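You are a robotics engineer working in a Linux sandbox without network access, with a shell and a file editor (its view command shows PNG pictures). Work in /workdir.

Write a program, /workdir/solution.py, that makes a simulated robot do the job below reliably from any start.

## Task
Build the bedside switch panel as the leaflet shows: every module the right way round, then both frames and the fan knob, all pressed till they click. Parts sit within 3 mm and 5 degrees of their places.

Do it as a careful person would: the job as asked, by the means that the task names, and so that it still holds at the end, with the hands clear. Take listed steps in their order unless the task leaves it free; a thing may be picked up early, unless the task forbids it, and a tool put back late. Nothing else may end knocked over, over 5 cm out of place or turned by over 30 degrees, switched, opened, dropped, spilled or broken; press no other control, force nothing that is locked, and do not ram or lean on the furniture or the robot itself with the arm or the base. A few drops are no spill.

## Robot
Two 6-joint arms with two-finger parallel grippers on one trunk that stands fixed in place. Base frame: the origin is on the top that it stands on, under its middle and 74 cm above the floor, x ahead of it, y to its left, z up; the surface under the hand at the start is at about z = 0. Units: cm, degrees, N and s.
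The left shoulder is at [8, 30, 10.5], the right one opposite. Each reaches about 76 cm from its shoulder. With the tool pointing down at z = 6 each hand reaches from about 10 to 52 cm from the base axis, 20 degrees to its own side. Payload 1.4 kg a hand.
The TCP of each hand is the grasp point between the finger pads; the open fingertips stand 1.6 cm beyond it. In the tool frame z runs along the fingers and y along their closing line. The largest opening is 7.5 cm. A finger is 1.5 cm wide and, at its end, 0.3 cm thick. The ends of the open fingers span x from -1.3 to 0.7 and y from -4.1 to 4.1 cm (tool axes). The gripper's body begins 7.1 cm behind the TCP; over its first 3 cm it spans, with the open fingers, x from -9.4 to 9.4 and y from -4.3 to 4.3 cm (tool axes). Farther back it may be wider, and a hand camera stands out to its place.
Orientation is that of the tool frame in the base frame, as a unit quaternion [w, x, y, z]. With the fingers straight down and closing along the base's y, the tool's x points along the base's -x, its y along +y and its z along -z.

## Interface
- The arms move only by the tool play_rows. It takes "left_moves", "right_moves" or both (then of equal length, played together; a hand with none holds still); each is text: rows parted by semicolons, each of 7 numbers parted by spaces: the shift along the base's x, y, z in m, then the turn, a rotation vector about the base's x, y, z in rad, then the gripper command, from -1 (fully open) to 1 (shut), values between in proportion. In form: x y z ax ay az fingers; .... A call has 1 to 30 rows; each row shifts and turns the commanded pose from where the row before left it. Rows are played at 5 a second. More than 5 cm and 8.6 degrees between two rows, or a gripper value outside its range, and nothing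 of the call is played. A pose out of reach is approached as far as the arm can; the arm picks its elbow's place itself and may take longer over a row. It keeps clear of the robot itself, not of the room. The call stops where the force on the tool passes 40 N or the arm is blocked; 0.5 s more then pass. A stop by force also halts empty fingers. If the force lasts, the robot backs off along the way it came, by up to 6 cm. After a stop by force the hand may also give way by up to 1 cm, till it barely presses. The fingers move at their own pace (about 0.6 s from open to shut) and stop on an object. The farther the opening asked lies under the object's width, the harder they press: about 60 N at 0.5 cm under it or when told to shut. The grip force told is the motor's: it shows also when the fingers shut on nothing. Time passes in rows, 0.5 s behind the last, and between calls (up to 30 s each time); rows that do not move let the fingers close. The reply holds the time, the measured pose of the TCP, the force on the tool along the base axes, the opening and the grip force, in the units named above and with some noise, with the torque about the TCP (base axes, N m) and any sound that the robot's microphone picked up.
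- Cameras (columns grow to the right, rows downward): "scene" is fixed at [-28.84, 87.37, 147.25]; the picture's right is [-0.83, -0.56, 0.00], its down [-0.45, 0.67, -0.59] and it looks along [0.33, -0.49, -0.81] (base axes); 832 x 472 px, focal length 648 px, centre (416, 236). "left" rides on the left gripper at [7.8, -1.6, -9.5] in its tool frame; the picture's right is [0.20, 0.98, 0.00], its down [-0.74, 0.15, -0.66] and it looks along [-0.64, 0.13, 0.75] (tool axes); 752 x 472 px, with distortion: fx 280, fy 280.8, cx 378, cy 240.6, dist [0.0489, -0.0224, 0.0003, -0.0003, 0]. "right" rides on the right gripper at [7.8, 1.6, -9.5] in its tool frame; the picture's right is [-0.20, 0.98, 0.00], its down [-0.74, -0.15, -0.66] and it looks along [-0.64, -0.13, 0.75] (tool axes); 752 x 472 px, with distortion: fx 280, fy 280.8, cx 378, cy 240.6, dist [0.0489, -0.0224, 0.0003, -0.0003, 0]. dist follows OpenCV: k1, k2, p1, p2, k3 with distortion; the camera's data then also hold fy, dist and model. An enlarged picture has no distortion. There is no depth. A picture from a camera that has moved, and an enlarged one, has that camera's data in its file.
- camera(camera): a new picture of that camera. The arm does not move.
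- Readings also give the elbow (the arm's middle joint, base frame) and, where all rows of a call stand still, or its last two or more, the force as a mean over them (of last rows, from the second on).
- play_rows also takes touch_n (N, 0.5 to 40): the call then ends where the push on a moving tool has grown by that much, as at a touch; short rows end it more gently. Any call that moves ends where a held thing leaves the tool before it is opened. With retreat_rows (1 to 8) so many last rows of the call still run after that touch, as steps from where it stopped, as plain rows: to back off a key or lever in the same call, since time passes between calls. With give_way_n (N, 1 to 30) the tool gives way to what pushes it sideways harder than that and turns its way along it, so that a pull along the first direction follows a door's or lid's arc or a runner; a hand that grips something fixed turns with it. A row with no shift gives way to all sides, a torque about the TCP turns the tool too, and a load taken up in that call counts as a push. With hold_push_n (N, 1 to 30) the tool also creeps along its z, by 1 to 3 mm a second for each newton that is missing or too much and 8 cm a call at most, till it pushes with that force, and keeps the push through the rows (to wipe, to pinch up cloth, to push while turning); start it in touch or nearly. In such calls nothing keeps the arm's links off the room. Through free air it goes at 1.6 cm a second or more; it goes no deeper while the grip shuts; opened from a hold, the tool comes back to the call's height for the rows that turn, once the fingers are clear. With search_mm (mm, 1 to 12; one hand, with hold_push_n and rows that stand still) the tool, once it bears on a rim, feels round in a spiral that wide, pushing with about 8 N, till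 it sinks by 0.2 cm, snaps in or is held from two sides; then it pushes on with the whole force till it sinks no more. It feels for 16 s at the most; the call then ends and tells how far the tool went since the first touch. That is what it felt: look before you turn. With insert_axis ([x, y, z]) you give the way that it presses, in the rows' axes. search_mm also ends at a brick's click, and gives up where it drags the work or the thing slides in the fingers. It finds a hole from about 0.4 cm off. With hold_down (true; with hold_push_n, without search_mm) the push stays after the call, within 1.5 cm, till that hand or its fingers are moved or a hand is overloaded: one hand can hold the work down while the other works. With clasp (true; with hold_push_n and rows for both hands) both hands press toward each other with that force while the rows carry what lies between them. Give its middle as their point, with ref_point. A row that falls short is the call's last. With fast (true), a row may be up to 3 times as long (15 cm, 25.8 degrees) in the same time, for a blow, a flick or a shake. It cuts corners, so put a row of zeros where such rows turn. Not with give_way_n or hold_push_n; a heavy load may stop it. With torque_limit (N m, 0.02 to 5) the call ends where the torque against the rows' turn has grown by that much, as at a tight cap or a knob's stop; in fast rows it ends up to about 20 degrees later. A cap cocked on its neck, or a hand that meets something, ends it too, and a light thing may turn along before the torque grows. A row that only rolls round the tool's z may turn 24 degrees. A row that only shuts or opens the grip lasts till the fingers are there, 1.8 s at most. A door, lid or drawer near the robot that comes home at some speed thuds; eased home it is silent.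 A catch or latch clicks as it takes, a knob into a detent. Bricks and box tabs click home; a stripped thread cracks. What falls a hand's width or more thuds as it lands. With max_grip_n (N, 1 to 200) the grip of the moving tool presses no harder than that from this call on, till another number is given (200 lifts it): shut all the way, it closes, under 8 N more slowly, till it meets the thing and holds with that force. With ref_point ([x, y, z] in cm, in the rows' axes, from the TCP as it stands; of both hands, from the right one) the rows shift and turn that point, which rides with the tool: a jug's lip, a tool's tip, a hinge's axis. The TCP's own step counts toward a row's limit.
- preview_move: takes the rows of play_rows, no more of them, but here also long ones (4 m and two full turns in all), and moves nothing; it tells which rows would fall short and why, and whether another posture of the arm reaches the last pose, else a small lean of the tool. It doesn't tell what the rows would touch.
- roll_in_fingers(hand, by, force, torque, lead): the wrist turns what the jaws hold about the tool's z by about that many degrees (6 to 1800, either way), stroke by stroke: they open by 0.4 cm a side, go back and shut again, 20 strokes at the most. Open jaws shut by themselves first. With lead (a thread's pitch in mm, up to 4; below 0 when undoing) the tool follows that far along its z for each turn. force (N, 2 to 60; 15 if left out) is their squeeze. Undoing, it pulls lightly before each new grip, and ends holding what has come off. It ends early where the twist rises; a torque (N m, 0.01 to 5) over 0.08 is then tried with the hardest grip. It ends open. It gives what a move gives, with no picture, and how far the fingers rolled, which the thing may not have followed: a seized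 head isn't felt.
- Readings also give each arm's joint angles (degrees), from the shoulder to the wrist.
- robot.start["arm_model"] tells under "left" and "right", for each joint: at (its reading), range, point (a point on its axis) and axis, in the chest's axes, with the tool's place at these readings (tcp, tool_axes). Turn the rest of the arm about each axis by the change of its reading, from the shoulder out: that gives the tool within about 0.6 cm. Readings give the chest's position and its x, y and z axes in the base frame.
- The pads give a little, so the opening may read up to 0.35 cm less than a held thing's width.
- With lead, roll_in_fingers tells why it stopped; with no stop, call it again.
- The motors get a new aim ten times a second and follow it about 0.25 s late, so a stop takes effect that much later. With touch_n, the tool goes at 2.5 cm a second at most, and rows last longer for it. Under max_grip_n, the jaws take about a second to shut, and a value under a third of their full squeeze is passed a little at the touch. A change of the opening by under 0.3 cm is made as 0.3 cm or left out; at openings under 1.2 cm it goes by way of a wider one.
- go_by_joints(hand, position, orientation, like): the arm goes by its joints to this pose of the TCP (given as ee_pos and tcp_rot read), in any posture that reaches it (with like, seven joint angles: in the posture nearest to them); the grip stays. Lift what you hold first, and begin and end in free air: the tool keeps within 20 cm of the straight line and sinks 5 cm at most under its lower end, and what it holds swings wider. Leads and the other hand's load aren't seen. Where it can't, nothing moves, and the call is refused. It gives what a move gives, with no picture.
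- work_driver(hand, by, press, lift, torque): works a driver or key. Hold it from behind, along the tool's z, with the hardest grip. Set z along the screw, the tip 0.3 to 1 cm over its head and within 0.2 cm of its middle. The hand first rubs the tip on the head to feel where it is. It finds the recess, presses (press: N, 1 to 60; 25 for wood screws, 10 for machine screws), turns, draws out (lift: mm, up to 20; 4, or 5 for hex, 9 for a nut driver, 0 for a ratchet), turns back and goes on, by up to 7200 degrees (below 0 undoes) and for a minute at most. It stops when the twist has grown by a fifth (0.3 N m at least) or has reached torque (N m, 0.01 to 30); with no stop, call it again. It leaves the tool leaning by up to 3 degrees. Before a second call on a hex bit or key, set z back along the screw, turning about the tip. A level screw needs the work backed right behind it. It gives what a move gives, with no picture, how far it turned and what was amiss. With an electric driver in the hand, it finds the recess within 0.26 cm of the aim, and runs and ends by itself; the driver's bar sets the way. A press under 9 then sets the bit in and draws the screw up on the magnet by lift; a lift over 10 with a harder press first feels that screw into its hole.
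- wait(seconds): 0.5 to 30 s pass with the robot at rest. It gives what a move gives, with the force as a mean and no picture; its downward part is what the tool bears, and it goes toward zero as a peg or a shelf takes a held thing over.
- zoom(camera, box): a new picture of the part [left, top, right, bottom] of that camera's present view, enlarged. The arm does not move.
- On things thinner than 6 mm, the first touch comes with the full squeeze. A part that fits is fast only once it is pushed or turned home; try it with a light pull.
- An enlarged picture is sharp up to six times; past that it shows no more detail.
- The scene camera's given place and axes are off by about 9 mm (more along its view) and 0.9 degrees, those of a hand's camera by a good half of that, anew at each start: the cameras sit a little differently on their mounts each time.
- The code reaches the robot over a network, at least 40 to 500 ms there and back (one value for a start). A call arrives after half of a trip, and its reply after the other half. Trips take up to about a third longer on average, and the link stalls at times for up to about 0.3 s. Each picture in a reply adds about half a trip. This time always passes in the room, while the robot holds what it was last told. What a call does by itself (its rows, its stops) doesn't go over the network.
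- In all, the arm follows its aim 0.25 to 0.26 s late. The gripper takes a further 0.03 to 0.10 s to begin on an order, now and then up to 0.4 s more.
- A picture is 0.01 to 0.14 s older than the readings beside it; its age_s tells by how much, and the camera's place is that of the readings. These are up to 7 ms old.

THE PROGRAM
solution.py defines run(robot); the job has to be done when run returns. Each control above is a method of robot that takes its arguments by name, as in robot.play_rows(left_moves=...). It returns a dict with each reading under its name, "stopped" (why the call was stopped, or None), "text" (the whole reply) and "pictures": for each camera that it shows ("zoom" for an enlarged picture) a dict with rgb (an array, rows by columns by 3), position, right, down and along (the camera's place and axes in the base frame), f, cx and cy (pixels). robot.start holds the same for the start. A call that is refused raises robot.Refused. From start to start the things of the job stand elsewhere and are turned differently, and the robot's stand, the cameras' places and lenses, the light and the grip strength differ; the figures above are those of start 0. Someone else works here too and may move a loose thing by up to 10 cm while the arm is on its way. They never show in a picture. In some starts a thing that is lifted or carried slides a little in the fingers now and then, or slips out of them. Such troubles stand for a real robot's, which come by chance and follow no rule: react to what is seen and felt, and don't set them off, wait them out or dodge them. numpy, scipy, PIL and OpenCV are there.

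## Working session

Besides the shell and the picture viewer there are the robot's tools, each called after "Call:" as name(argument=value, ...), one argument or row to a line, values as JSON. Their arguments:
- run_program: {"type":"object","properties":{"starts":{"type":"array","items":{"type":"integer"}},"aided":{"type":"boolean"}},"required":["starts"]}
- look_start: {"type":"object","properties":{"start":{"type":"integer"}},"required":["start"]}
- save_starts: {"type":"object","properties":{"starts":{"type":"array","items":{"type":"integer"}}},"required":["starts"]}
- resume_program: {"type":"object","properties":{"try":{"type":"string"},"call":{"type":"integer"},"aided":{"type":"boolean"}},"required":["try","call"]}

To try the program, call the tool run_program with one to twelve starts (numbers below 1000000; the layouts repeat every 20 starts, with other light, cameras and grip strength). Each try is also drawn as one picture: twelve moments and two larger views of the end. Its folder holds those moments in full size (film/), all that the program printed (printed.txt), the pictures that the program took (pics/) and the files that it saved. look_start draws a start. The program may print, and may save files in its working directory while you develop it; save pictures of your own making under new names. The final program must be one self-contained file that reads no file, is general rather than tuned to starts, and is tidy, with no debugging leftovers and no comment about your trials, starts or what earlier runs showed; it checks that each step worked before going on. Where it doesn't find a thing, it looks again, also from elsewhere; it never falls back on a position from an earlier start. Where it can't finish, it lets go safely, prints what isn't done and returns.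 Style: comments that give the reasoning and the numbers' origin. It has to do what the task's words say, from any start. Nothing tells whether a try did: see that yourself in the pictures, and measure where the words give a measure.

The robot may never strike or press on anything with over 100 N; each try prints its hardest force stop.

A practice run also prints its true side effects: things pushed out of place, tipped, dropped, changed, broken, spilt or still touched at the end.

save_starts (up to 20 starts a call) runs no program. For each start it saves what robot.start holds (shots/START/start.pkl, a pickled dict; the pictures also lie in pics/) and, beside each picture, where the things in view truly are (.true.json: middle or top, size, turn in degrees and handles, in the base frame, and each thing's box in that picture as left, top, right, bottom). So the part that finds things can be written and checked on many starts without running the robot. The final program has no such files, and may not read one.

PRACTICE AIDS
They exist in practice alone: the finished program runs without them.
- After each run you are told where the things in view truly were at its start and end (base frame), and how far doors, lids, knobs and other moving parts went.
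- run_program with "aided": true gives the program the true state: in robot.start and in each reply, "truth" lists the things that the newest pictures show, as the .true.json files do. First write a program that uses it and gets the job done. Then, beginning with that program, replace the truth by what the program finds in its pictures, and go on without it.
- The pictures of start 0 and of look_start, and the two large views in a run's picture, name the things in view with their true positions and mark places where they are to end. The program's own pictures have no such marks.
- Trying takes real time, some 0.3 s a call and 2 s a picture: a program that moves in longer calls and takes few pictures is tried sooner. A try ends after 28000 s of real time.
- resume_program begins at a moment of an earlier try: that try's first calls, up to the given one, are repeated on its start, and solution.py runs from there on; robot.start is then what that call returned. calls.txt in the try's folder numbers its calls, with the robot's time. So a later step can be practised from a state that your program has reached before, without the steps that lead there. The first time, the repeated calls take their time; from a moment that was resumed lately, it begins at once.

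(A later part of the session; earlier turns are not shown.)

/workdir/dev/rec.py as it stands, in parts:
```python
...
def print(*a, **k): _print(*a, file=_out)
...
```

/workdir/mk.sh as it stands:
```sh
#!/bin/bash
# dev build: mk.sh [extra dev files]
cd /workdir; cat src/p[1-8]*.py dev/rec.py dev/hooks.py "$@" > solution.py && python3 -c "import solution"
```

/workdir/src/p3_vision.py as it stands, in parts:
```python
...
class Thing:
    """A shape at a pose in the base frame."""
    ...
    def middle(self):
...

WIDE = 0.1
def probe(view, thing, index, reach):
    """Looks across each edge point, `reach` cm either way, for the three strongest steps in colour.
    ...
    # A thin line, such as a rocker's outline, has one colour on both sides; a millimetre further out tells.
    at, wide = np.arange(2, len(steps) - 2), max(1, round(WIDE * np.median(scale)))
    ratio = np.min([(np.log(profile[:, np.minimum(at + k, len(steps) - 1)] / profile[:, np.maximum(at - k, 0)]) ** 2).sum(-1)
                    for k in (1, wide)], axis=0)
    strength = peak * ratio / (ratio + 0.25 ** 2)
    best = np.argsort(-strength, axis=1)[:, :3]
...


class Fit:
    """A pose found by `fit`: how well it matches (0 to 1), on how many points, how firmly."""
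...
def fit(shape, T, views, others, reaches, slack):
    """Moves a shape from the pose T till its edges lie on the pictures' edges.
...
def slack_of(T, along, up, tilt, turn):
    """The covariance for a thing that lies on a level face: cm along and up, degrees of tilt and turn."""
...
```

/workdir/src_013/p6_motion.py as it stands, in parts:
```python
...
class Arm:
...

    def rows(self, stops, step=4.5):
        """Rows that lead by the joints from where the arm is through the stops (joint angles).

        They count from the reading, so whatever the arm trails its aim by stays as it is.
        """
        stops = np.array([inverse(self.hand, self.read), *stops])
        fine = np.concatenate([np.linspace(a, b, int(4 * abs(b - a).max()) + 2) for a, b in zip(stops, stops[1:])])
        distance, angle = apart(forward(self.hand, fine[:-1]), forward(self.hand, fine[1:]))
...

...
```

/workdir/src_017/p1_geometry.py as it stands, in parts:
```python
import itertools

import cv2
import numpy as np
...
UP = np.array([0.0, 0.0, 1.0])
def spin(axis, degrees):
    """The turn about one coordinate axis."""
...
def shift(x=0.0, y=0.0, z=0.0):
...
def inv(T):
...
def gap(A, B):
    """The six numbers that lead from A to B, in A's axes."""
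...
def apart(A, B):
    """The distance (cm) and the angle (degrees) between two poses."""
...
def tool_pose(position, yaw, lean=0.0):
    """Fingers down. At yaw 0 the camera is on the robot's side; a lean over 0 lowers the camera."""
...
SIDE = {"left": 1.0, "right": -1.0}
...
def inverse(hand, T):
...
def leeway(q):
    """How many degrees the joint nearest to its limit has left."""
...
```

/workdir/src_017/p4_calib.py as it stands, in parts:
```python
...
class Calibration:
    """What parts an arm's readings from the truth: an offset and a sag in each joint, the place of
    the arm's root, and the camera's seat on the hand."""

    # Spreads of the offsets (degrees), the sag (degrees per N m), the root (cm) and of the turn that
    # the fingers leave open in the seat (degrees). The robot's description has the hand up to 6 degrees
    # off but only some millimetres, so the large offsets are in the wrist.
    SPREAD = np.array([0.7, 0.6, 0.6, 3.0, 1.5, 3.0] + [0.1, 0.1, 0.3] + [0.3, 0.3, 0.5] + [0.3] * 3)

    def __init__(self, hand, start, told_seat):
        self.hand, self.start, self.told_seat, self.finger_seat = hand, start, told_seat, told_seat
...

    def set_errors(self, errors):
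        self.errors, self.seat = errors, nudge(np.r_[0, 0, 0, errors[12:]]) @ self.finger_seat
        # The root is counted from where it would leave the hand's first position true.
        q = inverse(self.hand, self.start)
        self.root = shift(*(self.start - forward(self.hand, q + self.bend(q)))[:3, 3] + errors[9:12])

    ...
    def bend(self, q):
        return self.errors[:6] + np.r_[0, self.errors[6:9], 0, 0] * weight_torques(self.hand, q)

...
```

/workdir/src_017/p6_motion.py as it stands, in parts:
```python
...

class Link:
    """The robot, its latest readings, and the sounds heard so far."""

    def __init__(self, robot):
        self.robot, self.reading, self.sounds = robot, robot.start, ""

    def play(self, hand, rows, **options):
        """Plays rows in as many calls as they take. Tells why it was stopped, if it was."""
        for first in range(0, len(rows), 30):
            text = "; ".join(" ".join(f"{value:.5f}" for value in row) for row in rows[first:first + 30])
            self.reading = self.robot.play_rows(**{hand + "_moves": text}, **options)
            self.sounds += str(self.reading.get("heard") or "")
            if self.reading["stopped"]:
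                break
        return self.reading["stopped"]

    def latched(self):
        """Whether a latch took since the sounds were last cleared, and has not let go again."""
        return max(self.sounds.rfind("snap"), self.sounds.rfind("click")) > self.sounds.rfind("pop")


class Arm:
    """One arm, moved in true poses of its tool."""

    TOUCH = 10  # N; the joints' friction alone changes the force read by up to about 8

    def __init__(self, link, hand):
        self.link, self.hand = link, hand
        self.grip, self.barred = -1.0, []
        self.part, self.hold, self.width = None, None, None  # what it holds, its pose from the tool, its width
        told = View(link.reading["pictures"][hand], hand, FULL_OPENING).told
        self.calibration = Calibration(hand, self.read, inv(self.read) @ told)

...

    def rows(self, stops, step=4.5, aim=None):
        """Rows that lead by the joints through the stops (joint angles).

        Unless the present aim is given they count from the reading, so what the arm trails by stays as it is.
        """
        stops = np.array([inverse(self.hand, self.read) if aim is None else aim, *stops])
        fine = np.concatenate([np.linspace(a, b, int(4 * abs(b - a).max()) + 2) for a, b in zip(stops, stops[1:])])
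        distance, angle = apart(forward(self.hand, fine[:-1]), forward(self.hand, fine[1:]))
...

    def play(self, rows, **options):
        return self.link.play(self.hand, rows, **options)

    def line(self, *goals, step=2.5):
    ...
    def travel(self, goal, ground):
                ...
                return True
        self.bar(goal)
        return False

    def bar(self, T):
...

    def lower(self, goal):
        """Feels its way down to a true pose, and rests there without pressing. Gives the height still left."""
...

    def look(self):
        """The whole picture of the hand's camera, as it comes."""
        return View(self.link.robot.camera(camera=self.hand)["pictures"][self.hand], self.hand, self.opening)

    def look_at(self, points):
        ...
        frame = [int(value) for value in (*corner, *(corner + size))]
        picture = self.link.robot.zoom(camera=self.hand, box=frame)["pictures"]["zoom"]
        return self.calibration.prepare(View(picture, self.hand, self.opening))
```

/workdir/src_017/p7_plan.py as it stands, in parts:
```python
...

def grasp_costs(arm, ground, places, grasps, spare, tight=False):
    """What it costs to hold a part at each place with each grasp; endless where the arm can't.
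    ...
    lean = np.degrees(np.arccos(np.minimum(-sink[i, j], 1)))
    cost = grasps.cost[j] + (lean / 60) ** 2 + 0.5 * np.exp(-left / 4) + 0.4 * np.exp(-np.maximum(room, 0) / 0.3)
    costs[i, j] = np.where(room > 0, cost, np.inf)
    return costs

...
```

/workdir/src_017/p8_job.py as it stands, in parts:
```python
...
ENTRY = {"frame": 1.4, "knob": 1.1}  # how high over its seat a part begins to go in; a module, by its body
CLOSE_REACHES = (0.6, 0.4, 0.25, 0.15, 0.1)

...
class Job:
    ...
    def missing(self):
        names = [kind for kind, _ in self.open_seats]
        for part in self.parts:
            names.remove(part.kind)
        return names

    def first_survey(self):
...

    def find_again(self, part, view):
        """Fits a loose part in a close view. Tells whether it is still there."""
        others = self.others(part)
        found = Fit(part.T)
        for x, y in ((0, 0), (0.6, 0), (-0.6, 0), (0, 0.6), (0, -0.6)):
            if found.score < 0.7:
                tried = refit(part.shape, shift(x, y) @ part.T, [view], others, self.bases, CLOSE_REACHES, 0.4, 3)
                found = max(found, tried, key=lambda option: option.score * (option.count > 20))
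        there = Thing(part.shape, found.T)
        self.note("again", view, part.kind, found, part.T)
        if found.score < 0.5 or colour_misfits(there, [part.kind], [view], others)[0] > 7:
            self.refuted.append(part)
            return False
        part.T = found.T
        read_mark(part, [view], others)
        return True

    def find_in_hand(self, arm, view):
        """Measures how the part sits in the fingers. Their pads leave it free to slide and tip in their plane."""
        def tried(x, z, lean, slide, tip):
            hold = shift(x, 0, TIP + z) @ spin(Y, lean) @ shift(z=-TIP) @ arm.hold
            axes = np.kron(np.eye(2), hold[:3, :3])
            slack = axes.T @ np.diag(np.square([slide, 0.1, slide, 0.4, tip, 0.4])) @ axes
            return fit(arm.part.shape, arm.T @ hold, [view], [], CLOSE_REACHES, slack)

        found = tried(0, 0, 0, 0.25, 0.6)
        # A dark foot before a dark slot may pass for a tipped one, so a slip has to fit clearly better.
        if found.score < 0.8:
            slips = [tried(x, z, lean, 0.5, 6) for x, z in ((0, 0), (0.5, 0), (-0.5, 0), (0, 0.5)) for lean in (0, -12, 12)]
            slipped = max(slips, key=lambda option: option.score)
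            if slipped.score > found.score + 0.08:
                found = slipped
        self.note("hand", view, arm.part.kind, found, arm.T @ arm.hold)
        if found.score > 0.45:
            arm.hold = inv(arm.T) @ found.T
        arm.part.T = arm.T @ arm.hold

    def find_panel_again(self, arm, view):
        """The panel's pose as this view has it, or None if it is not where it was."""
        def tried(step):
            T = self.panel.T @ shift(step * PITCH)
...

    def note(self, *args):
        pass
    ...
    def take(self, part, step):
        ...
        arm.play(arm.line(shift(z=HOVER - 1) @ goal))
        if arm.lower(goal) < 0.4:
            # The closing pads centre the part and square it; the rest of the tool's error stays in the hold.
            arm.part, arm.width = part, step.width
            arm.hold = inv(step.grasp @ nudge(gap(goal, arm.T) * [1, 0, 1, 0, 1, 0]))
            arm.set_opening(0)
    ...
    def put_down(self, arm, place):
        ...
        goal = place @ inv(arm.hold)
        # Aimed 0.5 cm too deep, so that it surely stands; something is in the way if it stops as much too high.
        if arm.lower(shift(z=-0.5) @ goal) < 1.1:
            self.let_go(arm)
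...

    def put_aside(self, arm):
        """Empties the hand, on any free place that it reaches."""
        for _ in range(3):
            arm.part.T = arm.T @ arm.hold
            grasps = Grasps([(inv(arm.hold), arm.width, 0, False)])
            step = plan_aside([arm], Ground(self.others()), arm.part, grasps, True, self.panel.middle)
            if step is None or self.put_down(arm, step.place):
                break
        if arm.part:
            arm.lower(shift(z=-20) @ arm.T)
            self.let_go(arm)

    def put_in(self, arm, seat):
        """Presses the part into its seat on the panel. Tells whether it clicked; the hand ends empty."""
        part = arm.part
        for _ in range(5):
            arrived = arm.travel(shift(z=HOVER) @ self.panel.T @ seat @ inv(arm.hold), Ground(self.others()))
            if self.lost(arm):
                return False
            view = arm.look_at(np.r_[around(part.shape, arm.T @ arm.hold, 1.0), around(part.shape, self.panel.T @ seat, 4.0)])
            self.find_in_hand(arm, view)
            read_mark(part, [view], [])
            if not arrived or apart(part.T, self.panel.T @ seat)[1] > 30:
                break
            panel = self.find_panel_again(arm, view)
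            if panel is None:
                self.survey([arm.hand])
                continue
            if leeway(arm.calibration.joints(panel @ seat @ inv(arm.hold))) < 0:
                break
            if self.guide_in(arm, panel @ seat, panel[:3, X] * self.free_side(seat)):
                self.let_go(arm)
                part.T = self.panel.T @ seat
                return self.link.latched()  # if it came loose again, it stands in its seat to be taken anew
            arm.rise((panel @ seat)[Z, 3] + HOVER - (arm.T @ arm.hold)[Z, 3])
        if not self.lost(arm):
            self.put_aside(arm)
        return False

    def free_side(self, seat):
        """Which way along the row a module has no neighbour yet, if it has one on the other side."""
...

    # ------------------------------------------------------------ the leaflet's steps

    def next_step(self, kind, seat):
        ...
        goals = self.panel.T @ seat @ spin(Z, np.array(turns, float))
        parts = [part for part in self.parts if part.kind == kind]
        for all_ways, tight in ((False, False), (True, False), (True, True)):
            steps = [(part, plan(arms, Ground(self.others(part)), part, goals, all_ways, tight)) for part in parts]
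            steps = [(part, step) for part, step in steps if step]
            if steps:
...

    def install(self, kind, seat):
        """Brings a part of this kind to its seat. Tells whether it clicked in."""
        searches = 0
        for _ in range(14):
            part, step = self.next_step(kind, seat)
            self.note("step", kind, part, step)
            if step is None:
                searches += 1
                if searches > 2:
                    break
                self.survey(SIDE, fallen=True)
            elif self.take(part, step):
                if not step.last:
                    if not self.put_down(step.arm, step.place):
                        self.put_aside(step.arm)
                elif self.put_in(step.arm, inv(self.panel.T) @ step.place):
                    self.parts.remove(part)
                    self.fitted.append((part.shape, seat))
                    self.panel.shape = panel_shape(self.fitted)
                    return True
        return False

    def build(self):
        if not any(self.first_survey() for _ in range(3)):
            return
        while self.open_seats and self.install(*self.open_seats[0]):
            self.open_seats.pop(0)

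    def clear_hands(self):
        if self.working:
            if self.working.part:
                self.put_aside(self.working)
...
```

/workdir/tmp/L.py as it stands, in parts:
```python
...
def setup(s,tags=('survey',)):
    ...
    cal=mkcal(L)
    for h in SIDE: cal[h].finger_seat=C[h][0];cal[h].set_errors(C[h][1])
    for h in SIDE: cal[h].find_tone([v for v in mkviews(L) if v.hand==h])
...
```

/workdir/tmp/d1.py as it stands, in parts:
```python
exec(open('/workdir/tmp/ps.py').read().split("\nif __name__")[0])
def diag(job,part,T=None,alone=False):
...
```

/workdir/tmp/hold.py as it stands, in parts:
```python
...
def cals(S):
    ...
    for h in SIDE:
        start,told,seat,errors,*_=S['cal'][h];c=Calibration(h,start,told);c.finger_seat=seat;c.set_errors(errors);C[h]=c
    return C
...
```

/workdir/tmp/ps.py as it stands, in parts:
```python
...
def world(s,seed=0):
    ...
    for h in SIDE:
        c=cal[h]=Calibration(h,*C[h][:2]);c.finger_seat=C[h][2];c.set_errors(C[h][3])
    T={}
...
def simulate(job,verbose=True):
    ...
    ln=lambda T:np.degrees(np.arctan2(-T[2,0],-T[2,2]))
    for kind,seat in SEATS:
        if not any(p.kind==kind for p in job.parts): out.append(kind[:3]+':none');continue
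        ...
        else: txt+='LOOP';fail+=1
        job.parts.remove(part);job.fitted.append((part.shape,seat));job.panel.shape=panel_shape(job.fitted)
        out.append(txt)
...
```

```bash
cd /workdir && cp -r src src_018pre && python3 - <<'EOF'
import re
def sub(f, old, new, count=1):
    s = open(f).read()
    assert s.count(old) >= 1, (f, old)
    open(f, 'w').write(s.replace(old, new, count))

# ---- p3
f = 'src/p3_vision.py'
sub(f, "WIDE = 0.1\n", "")
sub(f, '''    at, wide = np.arange(2, len(steps) - 2), max(1, round(WIDE * np.median(scale)))
    ratio = np.min([(np.log(profile[:, np.minimum(at + k, len(steps) - 1)] / profile[:, np.maximum(at - k, 0)]) ** 2).sum(-1)
                    for k in (1, wide)], axis=0)
''', '''    at, millimetre = np.arange(2, len(steps) - 2), max(1, round(0.1 * np.median(scale)))
    ratio = np.min([(np.log(profile.take(at + k, 1, mode="clip") / profile.take(at - k, 1, mode="clip")) ** 2).sum(-1)
                    for k in (1, millimetre)], axis=0)
''')

# ---- p4
f = 'src/p4_calib.py'
sub(f, '''    """What parts an arm's readings from the truth: an offset and a sag in each joint, the place of
    the arm's root, and the camera's seat on the hand."""

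    # Spreads of the offsets (degrees), the sag (degrees per N m), the root (cm) and of the turn that
    # the fingers leave open in the seat (degrees). The robot's description has the hand up to 6 degrees
    # off but only some millimetres, so the large offsets are in the wrist.
    SPREAD = np.array([0.7, 0.6, 0.6, 3.0, 1.5, 3.0] + [0.1, 0.1, 0.3] + [0.3, 0.3, 0.5] + [0.3] * 3)
''', '''    """What parts an arm's readings from the truth: an offset and a sag in each joint, the place of
    the arm's root, and the camera's seat on the hand."""

    # Spreads of the offsets (degrees), the root (cm) and of the turn that the fingers leave open in the
    # seat (degrees). The robot's description has the hand up to 6 degrees off but only some millimetres,
    # so the large offsets are in the wrist.
    SPREAD = np.array([0.7, 0.6, 0.6, 3.0, 1.5, 3.0] + [0.3, 0.3, 0.5] + [0.3] * 3)
    SAG = np.array([0, 0.05, 0.08, 0.5, 0.5, 0.5])  # degrees per N m, fitted to looks from all over the reach
''')
sub(f, "errors[12:]", "errors[9:]")
sub(f, "errors[9:12]", "errors[6:9]")
sub(f, "np.r_[0, self.errors[6:9], 0, 0] * weight_torques", "self.SAG * weight_torques")

# ---- p6
f = 'src/p6_motion.py'
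s = open(f).read()
a, b = s.index('class Link:'), s.index('class Arm:')
s = s[:a] + '''class Link:
    """The robot, its latest readings, and how often a latch was heard to take (snap) and to let go (pop)."""

    def __init__(self, robot):
        self.robot, self.reading, self.snaps, self.pops = robot, robot.start, 0, 0

    def call(self, control, **arguments):
        reply = getattr(self.robot, control)(**arguments)
        heard = str(reply.get("heard"))
        self.snaps += heard.count("snap")
        self.pops += heard.count("pop")
        return reply

    def play(self, hand, rows, **options):
        """Plays rows in as many calls as they take. Tells why it was stopped, if it was."""
        for first in range(0, len(rows), 30):
            text = "; ".join(" ".join(f"{value:.5f}" for value in row) for row in rows[first:first + 30])
            self.reading = self.call("play_rows", **{hand + "_moves": text}, **options)
            if self.reading["stopped"]:
                break
        return self.reading["stopped"]


''' + s[b:]
a, b = s.index('    def lower(self, goal):'), s.index('    def look(self):')
s = s[:a] + '''    def lower(self, goal, within):
        """Feels its way down till it is that near a true pose, and rests without pressing. Gives the height left."""
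        beyond = 0.0
        for _ in range(4):
            before = self.T[Z, 3]
            stopped = self.play(self.line(goal, step=0.5), touch_n=self.TOUCH)
            left = self.T[Z, 3] - goal[Z, 3]
            beyond = 0.0 if stopped else beyond + left
            # Friction may pass for a touch or hold the arm back; what halts it twice at one height is real.
            if left < within or before - self.T[Z, 3] < 0.15:
                break
        if min(left, beyond) > 0.4:  # it bears on something, too lightly for a stop
            self.play([[0, 0, (beyond - 0.2) / 100, 0, 0, 0, self.grip]])
        return left

    def downward(self):
        """Straight down, in the axes that the robot takes for true."""
        return self.read[:3, :3] @ self.T[:3, :3].T @ -UP

    def bear(self, goal, force=0.0):
        """Aims at a true pose where it may meet something, to press down on it with that force.

        The joints are springs, so a force is set by how far each joint's aim lies off. Aimed like that the
        tool stays straight; simply aimed deeper it would tip and slide.
        """
        q = self.calibration.joints(goal)
        q += give(self.hand, q, force * self.downward())
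        if not self.play(self.rows([q], 0.6)):  # a stop eases off by itself
            self.aim = q

    def enter(self, goal, entry, aside):
        """Brings the part down from just over its entry. Tells whether it went in; it stops short of its latch."""
        def height():
            return self.T[Z, 3] - goal[Z, 3]

        self.bear(shift(z=entry - 1.1) @ goal)
        if height() > entry - 0.45 and self.holds:  # on the rim: the robot feels round for the hole
            self.play(self.still(5), hold_push_n=10, search_mm=4, insert_axis=self.downward().tolist())
        if height() > entry - 0.45 or not self.holds:
            return False
        # Caps stand closer together than their bodies fit the slots, so a cap keeps to the free side.
        # Past its neighbour's, a module comes to rest 0.7 cm over its seat at the most.
        for bias in (0.15, 0.35):
            if height() > 0.85:
                self.bear(shift(*(bias * aside + 0.35 * UP)) @ goal)
        return True

    def press(self, goal):
        """Presses on a part's top ever harder till a latch takes; they do at 9 to 24 N."""
        snaps = self.link.snaps
        for force in (0, 15, 23, 31):
            self.bear(goal, force)
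            if self.link.snaps > snaps or self.aim is None or self.T[Z, 3] < goal[Z, 3] - 0.8:
                break

''' + s[b:]
open(f, 'w').write(s)
sub(f, '''        self.grip, self.barred = -1.0, []
''', '''        self.grip, self.barred = -1.0, []
        self.aim = None  # the joints' aim while the tool bears on something
''')
sub(f, '''    def rows(self, stops, step=4.5, aim=None):
        """Rows that lead by the joints through the stops (joint angles).

        Unless the present aim is given they count from the reading, so what the arm trails by stays as it is.
        """
        stops = np.array([inverse(self.hand, self.read) if aim is None else aim, *stops])
''', '''    def rows(self, stops, step=4.5):
        """Rows that lead by the joints through the stops (joint angles).

        In free air they count from the reading, so what the arm trails by stays as it is.
        """
        stops = np.array([inverse(self.hand, self.read) if self.aim is None else self.aim, *stops])
''')
sub(f, '''    def play(self, rows, **options):
        return self.link.play''', '''    def play(self, rows, **options):
        self.aim = None
        return self.link.play''')
sub(f, '''        self.bar(goal)
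        return False
''', '''        if self.holds or not self.part:  # a part that slips out stops the call too
            self.bar(goal)
        return False
''')
sub(f, 'self.link.robot.camera(camera=self.hand)', 'self.link.call("camera", camera=self.hand)')
sub(f, 'self.link.robot.zoom(camera=self.hand, box=frame)', 'self.link.call("zoom", camera=self.hand, box=frame)')

# ---- p7
f = 'src/p7_plan.py'
sub(f, '''def grasp_costs(''', '''def pokes_of(shape):
    """Ways to press on a shape's top with the fingertips, in the form of grasps.

    They go on a frame's two long bars, beside the regulator's shaft, and else shut on the middle.
    """
    opening = {FRAME: 5.15, REGULATOR: 2.6}.get(shape, 0.0)
    yaws = (0, 180) if shape is FRAME else range(0, 360, 15)
    # The tips are 1.2 cm wide, and a leaning hand presses with their lower edge.
    return Grasps([(tool_pose((0, 0, 0), yaw, lean) @ shift(-0.6 * np.clip(lean / 10, -1, 1), 0, -TIP), opening, 0, True)
                   for yaw in yaws for lean in range(-40, 46, 5)])


def grasp_costs(''')
sub(f, '''    cost = grasps.cost[j] + (lean / 60) ** 2 + 0.5 * np.exp(-left / 4) + 0.4 * np.exp(-np.maximum(room, 0) / 0.3)
''', '''    cost = grasps.cost[j] + (lean / 60) ** 2 + 0.5 * np.exp(-left / 4) + 0.4 * np.exp(-np.maximum(room, 0) / 0.3)
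    cost += (np.maximum(away[i, 0] - 45, 0) / 14) ** 2  # stretched far out, the arm is up to 0.7 cm off
''')

# ---- p8
f = 'src/p8_job.py'
s = open(f).read()
a, b = s.index('    def find_again('), s.index('    def note(')
s = s[:a] + '''    def find_again(self, part, view):
        """Fits a loose part in a close view. Tells whether it is still there."""
        others = self.others(part)
        # A single view tells little of the tilt, so that stays about as the survey found it.
        found, slack = Fit(part.T), slack_of(part.T, 0.4, 0.35, 0.7, 3)
        across = np.linalg.svd([part.middle - view.T[:3, 3]])[2][1:]  # two directions at right angles to the sight
        for offset in itertools.product((0, 0.6, -0.6), repeat=2):
            if found.score < 0.72:  # the right fit scores 0.7 to 0.9; one that locks on a rocker's outline, 0.6
                tried = fit(part.shape, shift(*offset @ across) @ part.T, [view], others, CLOSE_REACHES, slack)
                found = max(found, tried, key=lambda option: option.evidence)
        there = Thing(part.shape, found.T)
        self.note("again", view, part.kind, found, part.T)
        if found.score < 0.45 or found.count < 20 or colour_misfits(there, [part.kind], [view], others)[0] > 7:
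            self.refuted.append(part)
            return False
        part.T = found.T
        read_mark(part, [view], others)
        return True

    def find_in_hand(self, arm, view):
        """Measures how the part sits in the fingers. Their pads leave it free to slide and tip in their plane."""
        def tried(x, z, lean, slide, tip):
            hold = shift(x, 0, TIP + z) @ spin(Y, lean) @ shift(z=-TIP) @ arm.hold
            axes = np.kron(np.eye(2), hold[:3, :3])
            slack = axes.T @ np.diag(np.square([slide, 0.1, slide, 0.4, tip, 0.4])) @ axes
            return fit(arm.part.shape, arm.T @ hold, [view], [], CLOSE_REACHES, slack)

        options = [(0, tried(0, 0, 0, 0.25, 0.6))]
        # A dark foot before a dark slot may pass for a tipped one, so a slip has to fit clearly better.
        if options[0][1].score < 0.8:
            options += [(3, tried(x, z, 0, 0.3, 1.5)) for x, z in ((0.6, 0), (-0.6, 0), (0, 0.6), (0, -0.6))]
            options += [(6, tried(0, 0, lean, 0.4, 4)) for lean in (0, -10, 10)]
        _, found = max(options, key=lambda option: option[1].evidence - option[0])
        self.note("hand", view, arm.part.kind, found, arm.T @ arm.hold)
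        if found.score > 0.42:
            arm.hold = inv(arm.T) @ found.T
        arm.part.T = arm.T @ arm.hold

    def find_panel_again(self, view, hiding):
        """The panel's pose as this view has it, or None if it is not where it was."""
        def tried(step):
            T = self.panel.T @ shift(step * PITCH)
            return fit(self.panel.shape, T, [view], [hiding], CLOSE_REACHES, slack_of(T, 0.4, 0.25, 0.5, 1))

        # Moved by just a pitch it would still fit in part, so these places are tried too.
        found, *shifted = map(tried, (0, -1, 1))
        self.note("panel", view, "panel", found, self.panel.T, [round(other.score, 2) for other in shifted])
        if found.score < 0.5 or found.count < 30 or found.score < max(other.score for other in shifted) - 0.03:
            return None
        self.panel.T = level(found.T, PANEL_TOP)
        return found.T

''' + s[b:]
a, b = s.index('    def put_aside('), s.index('    # ------------------------------------------------------------ the leaflet')
s = s[:a] + '''    def put_aside(self, arm):
        """Empties the hand, on any free place that it reaches, or else where it took the part."""
        for _ in range(3):
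            arm.part.T = arm.T @ arm.hold
            grasps = Grasps([(inv(arm.hold), arm.width, 0, False)])
            step = plan_aside([arm], Ground(self.others()), arm.part, grasps, True, self.panel.middle)
            if self.put_down(arm, step.place if step else arm.source):
                return
        arm.lower(shift(z=-20) @ arm.T, 0)
        self.let_go(arm)

    def put_in(self, arm, seat):
        """Stands the part in its seat on the panel. Tells whether it did; the hand ends empty."""
        part = arm.part
        for _ in range(5):
            arrived = arm.travel(shift(z=HOVER) @ self.panel.T @ seat @ inv(arm.hold), Ground(self.others()))
            if self.lost(arm):
                return False
            view = arm.look_at(np.r_[around(part.shape, arm.T @ arm.hold, 1), around(part.shape, self.panel.T @ seat, 4)])
            self.find_in_hand(arm, view)
            read_mark(part, [view], [])
            if not arrived or apart(part.T, self.panel.T @ seat)[1] > 30:
                break
            panel = self.find_panel_again(view, part)
            if panel is None:
                self.survey([arm.hand])
                continue
            if leeway(arm.calibration.joints(panel @ seat @ inv(arm.hold))) < 0:
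                break
            if self.guide_in(arm, panel @ seat, panel[:3, X] * self.free_side(seat)):
                self.let_go(arm)
                part.T = self.panel.T @ seat @ shift(z=PROUD)
                return True
            arm.rise((panel @ seat)[Z, 3] + HOVER - (arm.T @ arm.hold)[Z, 3])
        if not self.lost(arm):
            self.put_aside(arm)
        return False

    def free_side(self, seat):
        """Which way along the row a module has no neighbour yet, if it has one on the other side."""
        sides = [np.sign(seat[X, 3] - other[X, 3]) for _, other in self.fitted
                 if np.array_equal(seat[1:, 3], other[1:, 3]) and abs(seat[X, 3] - other[X, 3]) < 1.6 * PITCH]
        return np.sum(sides)

    def guide_in(self, arm, place, aside):
        """Lowers the part to its place. Tells whether it went in."""
        entry = ENTRY.get(arm.part.kind, MODULE_HEIGHT - CAP_HEIGHT)
        goal = place @ inv(arm.hold)
        # The joints trail their aims by a millimetre or two. Coming down in stages, each stage makes good
        # what the last one fell short by.
        for over in (1.0, 0.6, 0.4, 0.3):
            arm.play(arm.line(shift(z=entry + over) @ goal))
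            self.note("off", gap(place, arm.T @ arm.hold))
            if over < 1 and np.hypot(*gap(place, arm.T @ arm.hold)[:2]) < 0.07:
                break
        entered = arm.enter(goal, entry, aside)
        self.note("off", gap(place, arm.T @ arm.hold))
        return entered

    def press_home(self, shape, seat):
        """Presses on a part that stands in its seat, with the hand that does so most upright."""
        pokes, arms = pokes_of(shape), list(self.arms.values())
        ground, place = Ground(self.bases), self.panel.T @ seat @ shift(z=PROUD)
        costs = [grasp_costs(arm, ground, place[None], pokes, 3.0)[0] + 0.7 * (arm is not self.working)
                 + apart(arm.T, place @ pokes.poses)[1] / 300 for arm in arms]
        if not np.isfinite(costs).any():
            return
        which, best = divmod(np.argmin(costs), len(pokes.poses))
        arm, poke = arms[which], pokes.poses[best]
        self.use(arm)
        arm.set_opening(pokes.width[best])
        if not arm.travel(shift(z=3) @ place @ poke, Ground(self.others())):
            return
        panel = self.find_panel_again(arm.look_at(around(shape, place, 5)), Thing(shape, place))
        if panel is None:
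            self.survey([arm.hand])
            return
        arm.play(arm.line(shift(z=1.6) @ panel @ seat @ poke))
        arm.press(panel @ seat @ poke)
        self.note("pressed", gap(panel @ seat, arm.T @ inv(poke)), arm, poke)
        arm.rise(HOVER)

    def secure(self, shape, seat):
        """Presses a part till it clicks, and after it any other whose latch may have let go, nearest first.

        Pressed while still in the fingers, a part would be levered or lifted out of its latch again.
        """
        others = sorted(self.fitted, key=lambda other: apart(other[1], seat)[0]) if self.link.pops else []
        for shape, seat in [(shape, seat)] * 3 + others:
            if self.link.snaps - self.link.pops <= len(self.fitted):
                self.press_home(shape, seat)

''' + s[b:]
a, b = s.index('    def install('), s.index('    def build(')
s = s[:a] + '''    def install(self, kind, seat):
        """Brings a part of this kind to its seat. Tells whether it clicked in."""
        shape, snaps, searches = KINDS[kind].shape, self.link.snaps, 0
        for arm in self.arms.values():
            arm.barred = []
        for _ in range(16):
            part, step = self.next_step(kind, seat)
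            self.note("step", kind, part, step)
            if step is None:
                searches += 1
                if searches > 3:
                    break
                if searches == 2 and kind in self.missing():  # a survey doesn't see a part that fell into its seat
                    self.parts.append(Thing(shape, self.panel.T @ seat @ shift(z=PROUD), kind))
                else:
                    self.survey(SIDE, fallen=True)
            elif self.take(part, step):
                if not step.last:
                    if not self.put_down(step.arm, step.place):
                        self.put_aside(step.arm)
                elif self.put_in(step.arm, inv(self.panel.T) @ step.place):
                    self.parts.remove(part)
                    self.secure(shape, seat)
                    if self.link.snaps > snaps:
                        self.fitted.append((shape, seat))
                        self.panel.shape = panel_shape(self.fitted)
                        return True
                    self.parts.append(part)  # it is taken out and put in anew
        return False

''' + s[b:]
open(f, 'w').write(s)
sub(f, '''CLOSE_REACHES =''', '''PROUD = 0.4  # about how high over its seat a part stands before it is pressed
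CLOSE_REACHES =''')
sub(f, '''        if arm.lower(goal) < 0.4:''', '''        if arm.lower(goal, 0.3) < 0.45:''')
sub(f, '''            arm.part, arm.width = part, step.width
''', '''            arm.part, arm.width, arm.source = part, step.width, part.T
''')
sub(f, '''        # Aimed 0.5 cm too deep, so that it surely stands; something is in the way if it stops as much too high.
        if arm.lower(shift(z=-0.5) @ goal) < 1.1:''', '''        # Aimed 0.6 cm too deep, so that it surely stands; something is in the way if it stops 0.8 cm too high.
        if arm.lower(shift(z=-0.6) @ goal, 0.85) < 1.4:''')
sub(f, '''        parts = [part for part in self.parts if part.kind == kind]
''', '''        parts = [part for part in self.parts if part.kind == kind]
        if kind == "frame":  # the left board's frame is the one that latches on the far row, which comes first
            parts = [] if kind in self.missing() else [max(parts, key=lambda part: part.middle[Y])]
''')
sub('src/p6_motion.py', '''        self.part, self.hold, self.width = None, None, None  # what it holds, its pose from the tool, its width
''', '''        # What it holds, that part's pose from the tool, its width, and where it was taken from.
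        self.part, self.hold, self.width, self.source = None, None, None, None
''')
EOF
grep -n "latched\|sounds" src/*.py dev/hooks.py
```

```text
dev/hooks.py:10:        print("  off", a[0], self.link.sounds)
```

```bash
cd /workdir && python3 - <<'EOF'
def sub(f, old, new, count=1):
    s = open(f).read()
    assert s.count(old) >= 1, (f, old)
    open(f, 'w').write(s.replace(old, new, count))
f = 'src/p8_job.py'
sub(f, '''        names = [kind for kind, _ in self.open_seats]
        for part in self.parts:
            names.remove(part.kind)
        return names
''', '''        needed, known = Counter(kind for kind, _ in self.open_seats), Counter(part.kind for part in self.parts)
        return list((needed - known).elements())
''')
sub('src/p1_geometry.py', 'import itertools\n', 'import itertools\nfrom collections import Counter\n')
sub(f, '''        sides = [np.sign(seat[X, 3] - other[X, 3]) for _, other in self.fitted
                 if np.array_equal(seat[1:, 3], other[1:, 3]) and abs(seat[X, 3] - other[X, 3]) < 1.6 * PITCH]
        return np.sum(sides)
''', '''        ways = [(seat - other)[:3, 3] for _, other in self.fitted]
        return sum(np.sign(x) for x, y, z in ways if abs(x) < 1.6 * PITCH and np.hypot(y, z) < 0.1)
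''')
sub(f, '''        ground, place = Ground(self.bases), self.panel.T @ seat @ shift(z=PROUD)
''', '''        ground, place = Ground(self.others()), self.panel.T @ seat @ shift(z=PROUD)
        part = Thing(shape, place)
''')
sub(f, '''shift(z=3) @ place @ poke, Ground(self.others())):''', '''shift(z=3) @ place @ poke, Ground(self.others() + [part])):''')
sub(f, '''around(shape, place, 5)), Thing(shape, place))''', '''around(shape, place, 5)), part)''')
f = 'dev/hooks.py'
sub(f, '''        print("  off", a[0], self.link.sounds)
''', '''        print("  off", a[0])
    elif what == "pressed":
        print("  pressed #%d" % R.n, a[0][:3], a[1].hand[0], "lean %.0f" % np.degrees(np.arccos(-a[2][2, 2]) * np.sign(-a[2][2, 0])), "F", np.array(a[1].reading("wrist_force")), "snaps", self.link.snaps, self.link.pops)
''')
EOF
./mk.sh && export OMP_NUM_THREADS=1 && cat tmp/t10.py | head -30; ls tmp/w*.pkl tmp/cal.pkl
```

```text
exec(open('/workdir/tmp/L.py').read());use('t4')
def shape_of(n): return {'socket module':SOCKET,'fan regulator':REGULATOR,'cover frame':FRAME,'fan knob':KNOB}.get(n,SINGLE)
def guesses(t):
    sh=shape_of(t['name']);o=[]
    for tl in ({0} if t['tilt']<5 else {t['tilt'],-t['tilt']}):
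        o.append(shift(*t['centre'])@spin(Z,t['yaw'])@spin(Y,tl)@shift(*-sh.middle))
    return sh,o
def truth_things(V):
    out=[]
    for t in V[-1].truth:
        if t['name'] in('switch panel','parts board','leaflet'): continue
        sh,G=guesses(t);f=best_fit(sh,G,near(V,np.array(t['centre']),35),[],(.5,.3,.2),(.3,.15,3,3))
        th=Thing(sh,f.T,t['name']);th.score=f.score;th.truth=t;out.append(th)
    return out
if __name__=='__main__':
  rows={}
  for s in STARTS:
    V,cal,M=setup(s,('survey','close'));P=truth_things([v for v in V if v.tag=='survey'])
    print(s,' '.join('%s:%d:%.2f'%(p.kind[:3],p.truth['tilt'],p.score) for p in P))
    for v in V:
        if v.tag!='close': continue
        for p in P:
            if np.linalg.norm(p.middle-v.T[:3,3])>26: continue
            oth=[o for o in P+M if o is not p]
            f=fit(p.shape,p.T,[v],oth,(.4,.25,.15,.1),slack_of(p.T,.2,.05,.5 if p.truth['tilt'] in(0,86) else 3,2))
            if f.score<.6 or f.count<50: continue
            t=Thing(p.shape,f.T);Pw,n,d,i,sl=matches(v,t,oth,.12);r=d-(v.project(Pw)*n).sum(1);q=p.shape.points[i];a=abs(p.shape.along[i]);sc=np.linalg.norm(sl[:,:3],axis=1)
            sx,sy=np.sign(q[:,0]),np.sign(q[:,1])
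            if p.shape is FRAME:
                outer=(abs(q[:,0])>7.79)|(abs(q[:,1])>2.89);J=np.c_[outer*sx*sl[:,0]/2,outer*sy*sl[:,1]/2,~outer*sx*sl[:,0]/2,~outer*sy*sl[:,1]/2,-1.*(q[:,2]<-FRAME_HEIGHT+.01)*sl[:,2]]
tmp/cal.pkl
tmp/w0.pkl
tmp/w1.pkl
tmp/w10.pkl
tmp/w13.pkl
tmp/w14.pkl
tmp/w15.pkl
tmp/w16.pkl
tmp/w17.pkl
tmp/w18.pkl
tmp/w3.pkl
tmp/w7.pkl
tmp/w9.pkl
```

```bash
cd /workdir && export OMP_NUM_THREADS=1 && sed -i 's/c.set_errors(C\[h\]\[3\])/c.set_errors(e12(C[h][3]))/' tmp/ps.py && sed -i 's/c.set_errors(errors)/c.set_errors(e12(errors))/' tmp/hold.py && sed -i 's/set_errors(C\[h\]\[1\])/set_errors(e12(C[h][1]))/' tmp/L.py && echo 'def e12(e): return np.delete(e,[6,7,8]) if len(e)==15 else e' >> tmp/L.py && python3 - <<'EOF'
s=open('tmp/ps.py').read()
s=s.replace("""        job.parts.remove(part);job.fitted""","""        if st is not None:
            pk=pokes_of(KINDS[kind].shape);pl=job.panel.T@seat@shift(z=PROUD);c=grasp_costs(st.arm,Ground(job.others(part)),pl[None],pk,3.0)[0]+apart(st.place@st.grasp,pl@pk.poses)[1]/300
            txt+='p%d'%round(ln(pk.poses[c.argmin()])) if np.isfinite(c).any() else 'pFAIL'
        job.parts.remove(part);job.fitted""")
open('tmp/ps.py','w').write(s)
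EOF
(V=1 python3 tmp/ps.py 0 0 1 2 3 4 5 6 7 8 9 > tmp/o1.txt 2>&1 &  V=1 python3 tmp/ps.py 0 10 11 12 13 14 15 16 17 18 19 > tmp/o2.txt 2>&1; wait); cut -c1-330 tmp/o1.txt | head -4; cat tmp/o1.txt tmp/o2.txt | awk '{printf "%s:%s/%s ", $1,$2,$3; for(i=5;i<=NF;i++) if ($i ~ /FAIL|LOOP|none|\[/ || $i ~ /^fra/) printf "%s ", $i; print ""}'
```

```text
0 13 23 35s reg:r(14,15)p15 lam:l(1,0)p0 lam:l(47,-40)l(0,0)p0 pri:l(-3,-1)l(-31,55)l(5,5)p10 lam:r(-2,-1)r(46,-40)r(10,10)p10 bla:l(42,-45)l(0,0)p0 ser:l(53,-35)l(0,0)p0 cha:l(36,-40)l(0,0)p0 lam:r(47,49)r(-36,50)l(0,0)p0 soc:l(-1,0)l(0,0)p5 fra:l(5,5)p5 fra:FAIL[ 44. -21.   2.]t1 kno:l(-5,-5)p-5
1 13 20 28s reg:r(4,5)p5 lam:l(5,5)p10 lam:l(46,-45)l(5,5)p10 pri:l(-3,-4)l(-36,50)r(0,0)p0 lam:r(2,1)r(46,-40)r(0,0)p0 bla:l(47,-40)l(5,5)p5 ser:r(0,0)p5 cha:l(-33,55)l(0,0)p0 lam:r(-32,55)r(0,0)p0 soc:l(5,5)p10 fra:l(10,10)p10 fra:FAIL[ 44. -24.   2.]t1 kno:r(6,-5)p-5
2 13 18 19s reg:r(10,10)p15 lam:l(10,10)p15 lam:l(10,10)p15 pri:l(-1,-1)l(-36,50)r(10,10)p10 lam:r(5,5)p10 bla:l(-1,-1)l(41,-45)l(5,5)p5 ser:r(10,10)p10 cha:l(-9,-9)l(51,-35)p0 lam:r(46,-40)r(5,5)p10 soc:l(10,10)p10 fra:l(15,15)p20 fra:FAIL[ 43. -26.   2.]t0 kno:r(-10,-10)p-10
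3 13 18 29s reg:r(0,0)p0 lam:l(-5,-5)p-10 lam:r(-32,55)r(0,0)p0 pri:l(1,1)l(51,-35)p-5 lam:l(0,-1)r(51,-35)p0 bla:l(1,0)p5 ser:r(1,1)r(51,-35)p-5 cha:l(-38,50)r(0,0)p5 lam:r(1,4)r(51,-35)p0 soc:l(0,0)p0 fra:l(-4,-5)p-10 fra:FAIL[ 43. -31.   2.]t2 kno:r(21,-5)p-5
0:13/23 fra:l(5,5)p5 fra:FAIL[ 
1:13/20 fra:l(10,10)p10 fra:FAIL[ 
2:13/18 fra:l(15,15)p20 fra:FAIL[ 
3:13/18 fra:l(-4,-5)p-10 fra:FAIL[ 
4:12/14 lam:none fra:l(5,5)p10 fra:FAIL[ 
5:12/14 lam:none fra:l(5,5)p10 fra:FAIL[ 
6:13/16 fra:l(5,5)p10 fra:FAIL[ 
7:13/19 fra:l(15,15)p15 fra:FAIL[ 
8:12/18 lam:none fra:l(5,5)p10 fra:FAIL[ 
9:13/20 fra:l(0,0)p0 fra:FAIL[ 
10:13/19 fra:l(10,10)p15 fra:FAIL[ 
11:12/15 lam:none fra:l(15,15)p15 fra:FAIL[ 
12:13/21 fra:l(10,10)p15 fra:FAIL[ 
13:11/15 cha:none lam:none fra:l(9,10)p15 fra:FAIL[ 
14:12/15 lam:none fra:l(1,0)p0 fra:FAIL[ 
15:13/21 fra:l(11,10)p15 fra:FAIL[ 
16:13/15 fra:l(0,0)p0 fra:FAIL[ 
17:12/19 lam:none fra:l(5,5)p10 fra:FAIL[ 
18:12/22 lam:none fra:l(5,5)p10 fra:FAIL[ 
19:12/19 pri:none fra:l(5,5)p5 fra:FAIL[ 
```

```bash
cd /workdir && sed -i "s/    for kind,seat in SEATS:/    for k_,(kind,seat) in enumerate(SEATS):\n        job.open_seats=SEATS[k_:]/" tmp/ps.py && ./mk.sh
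```

```text
(no output)
```

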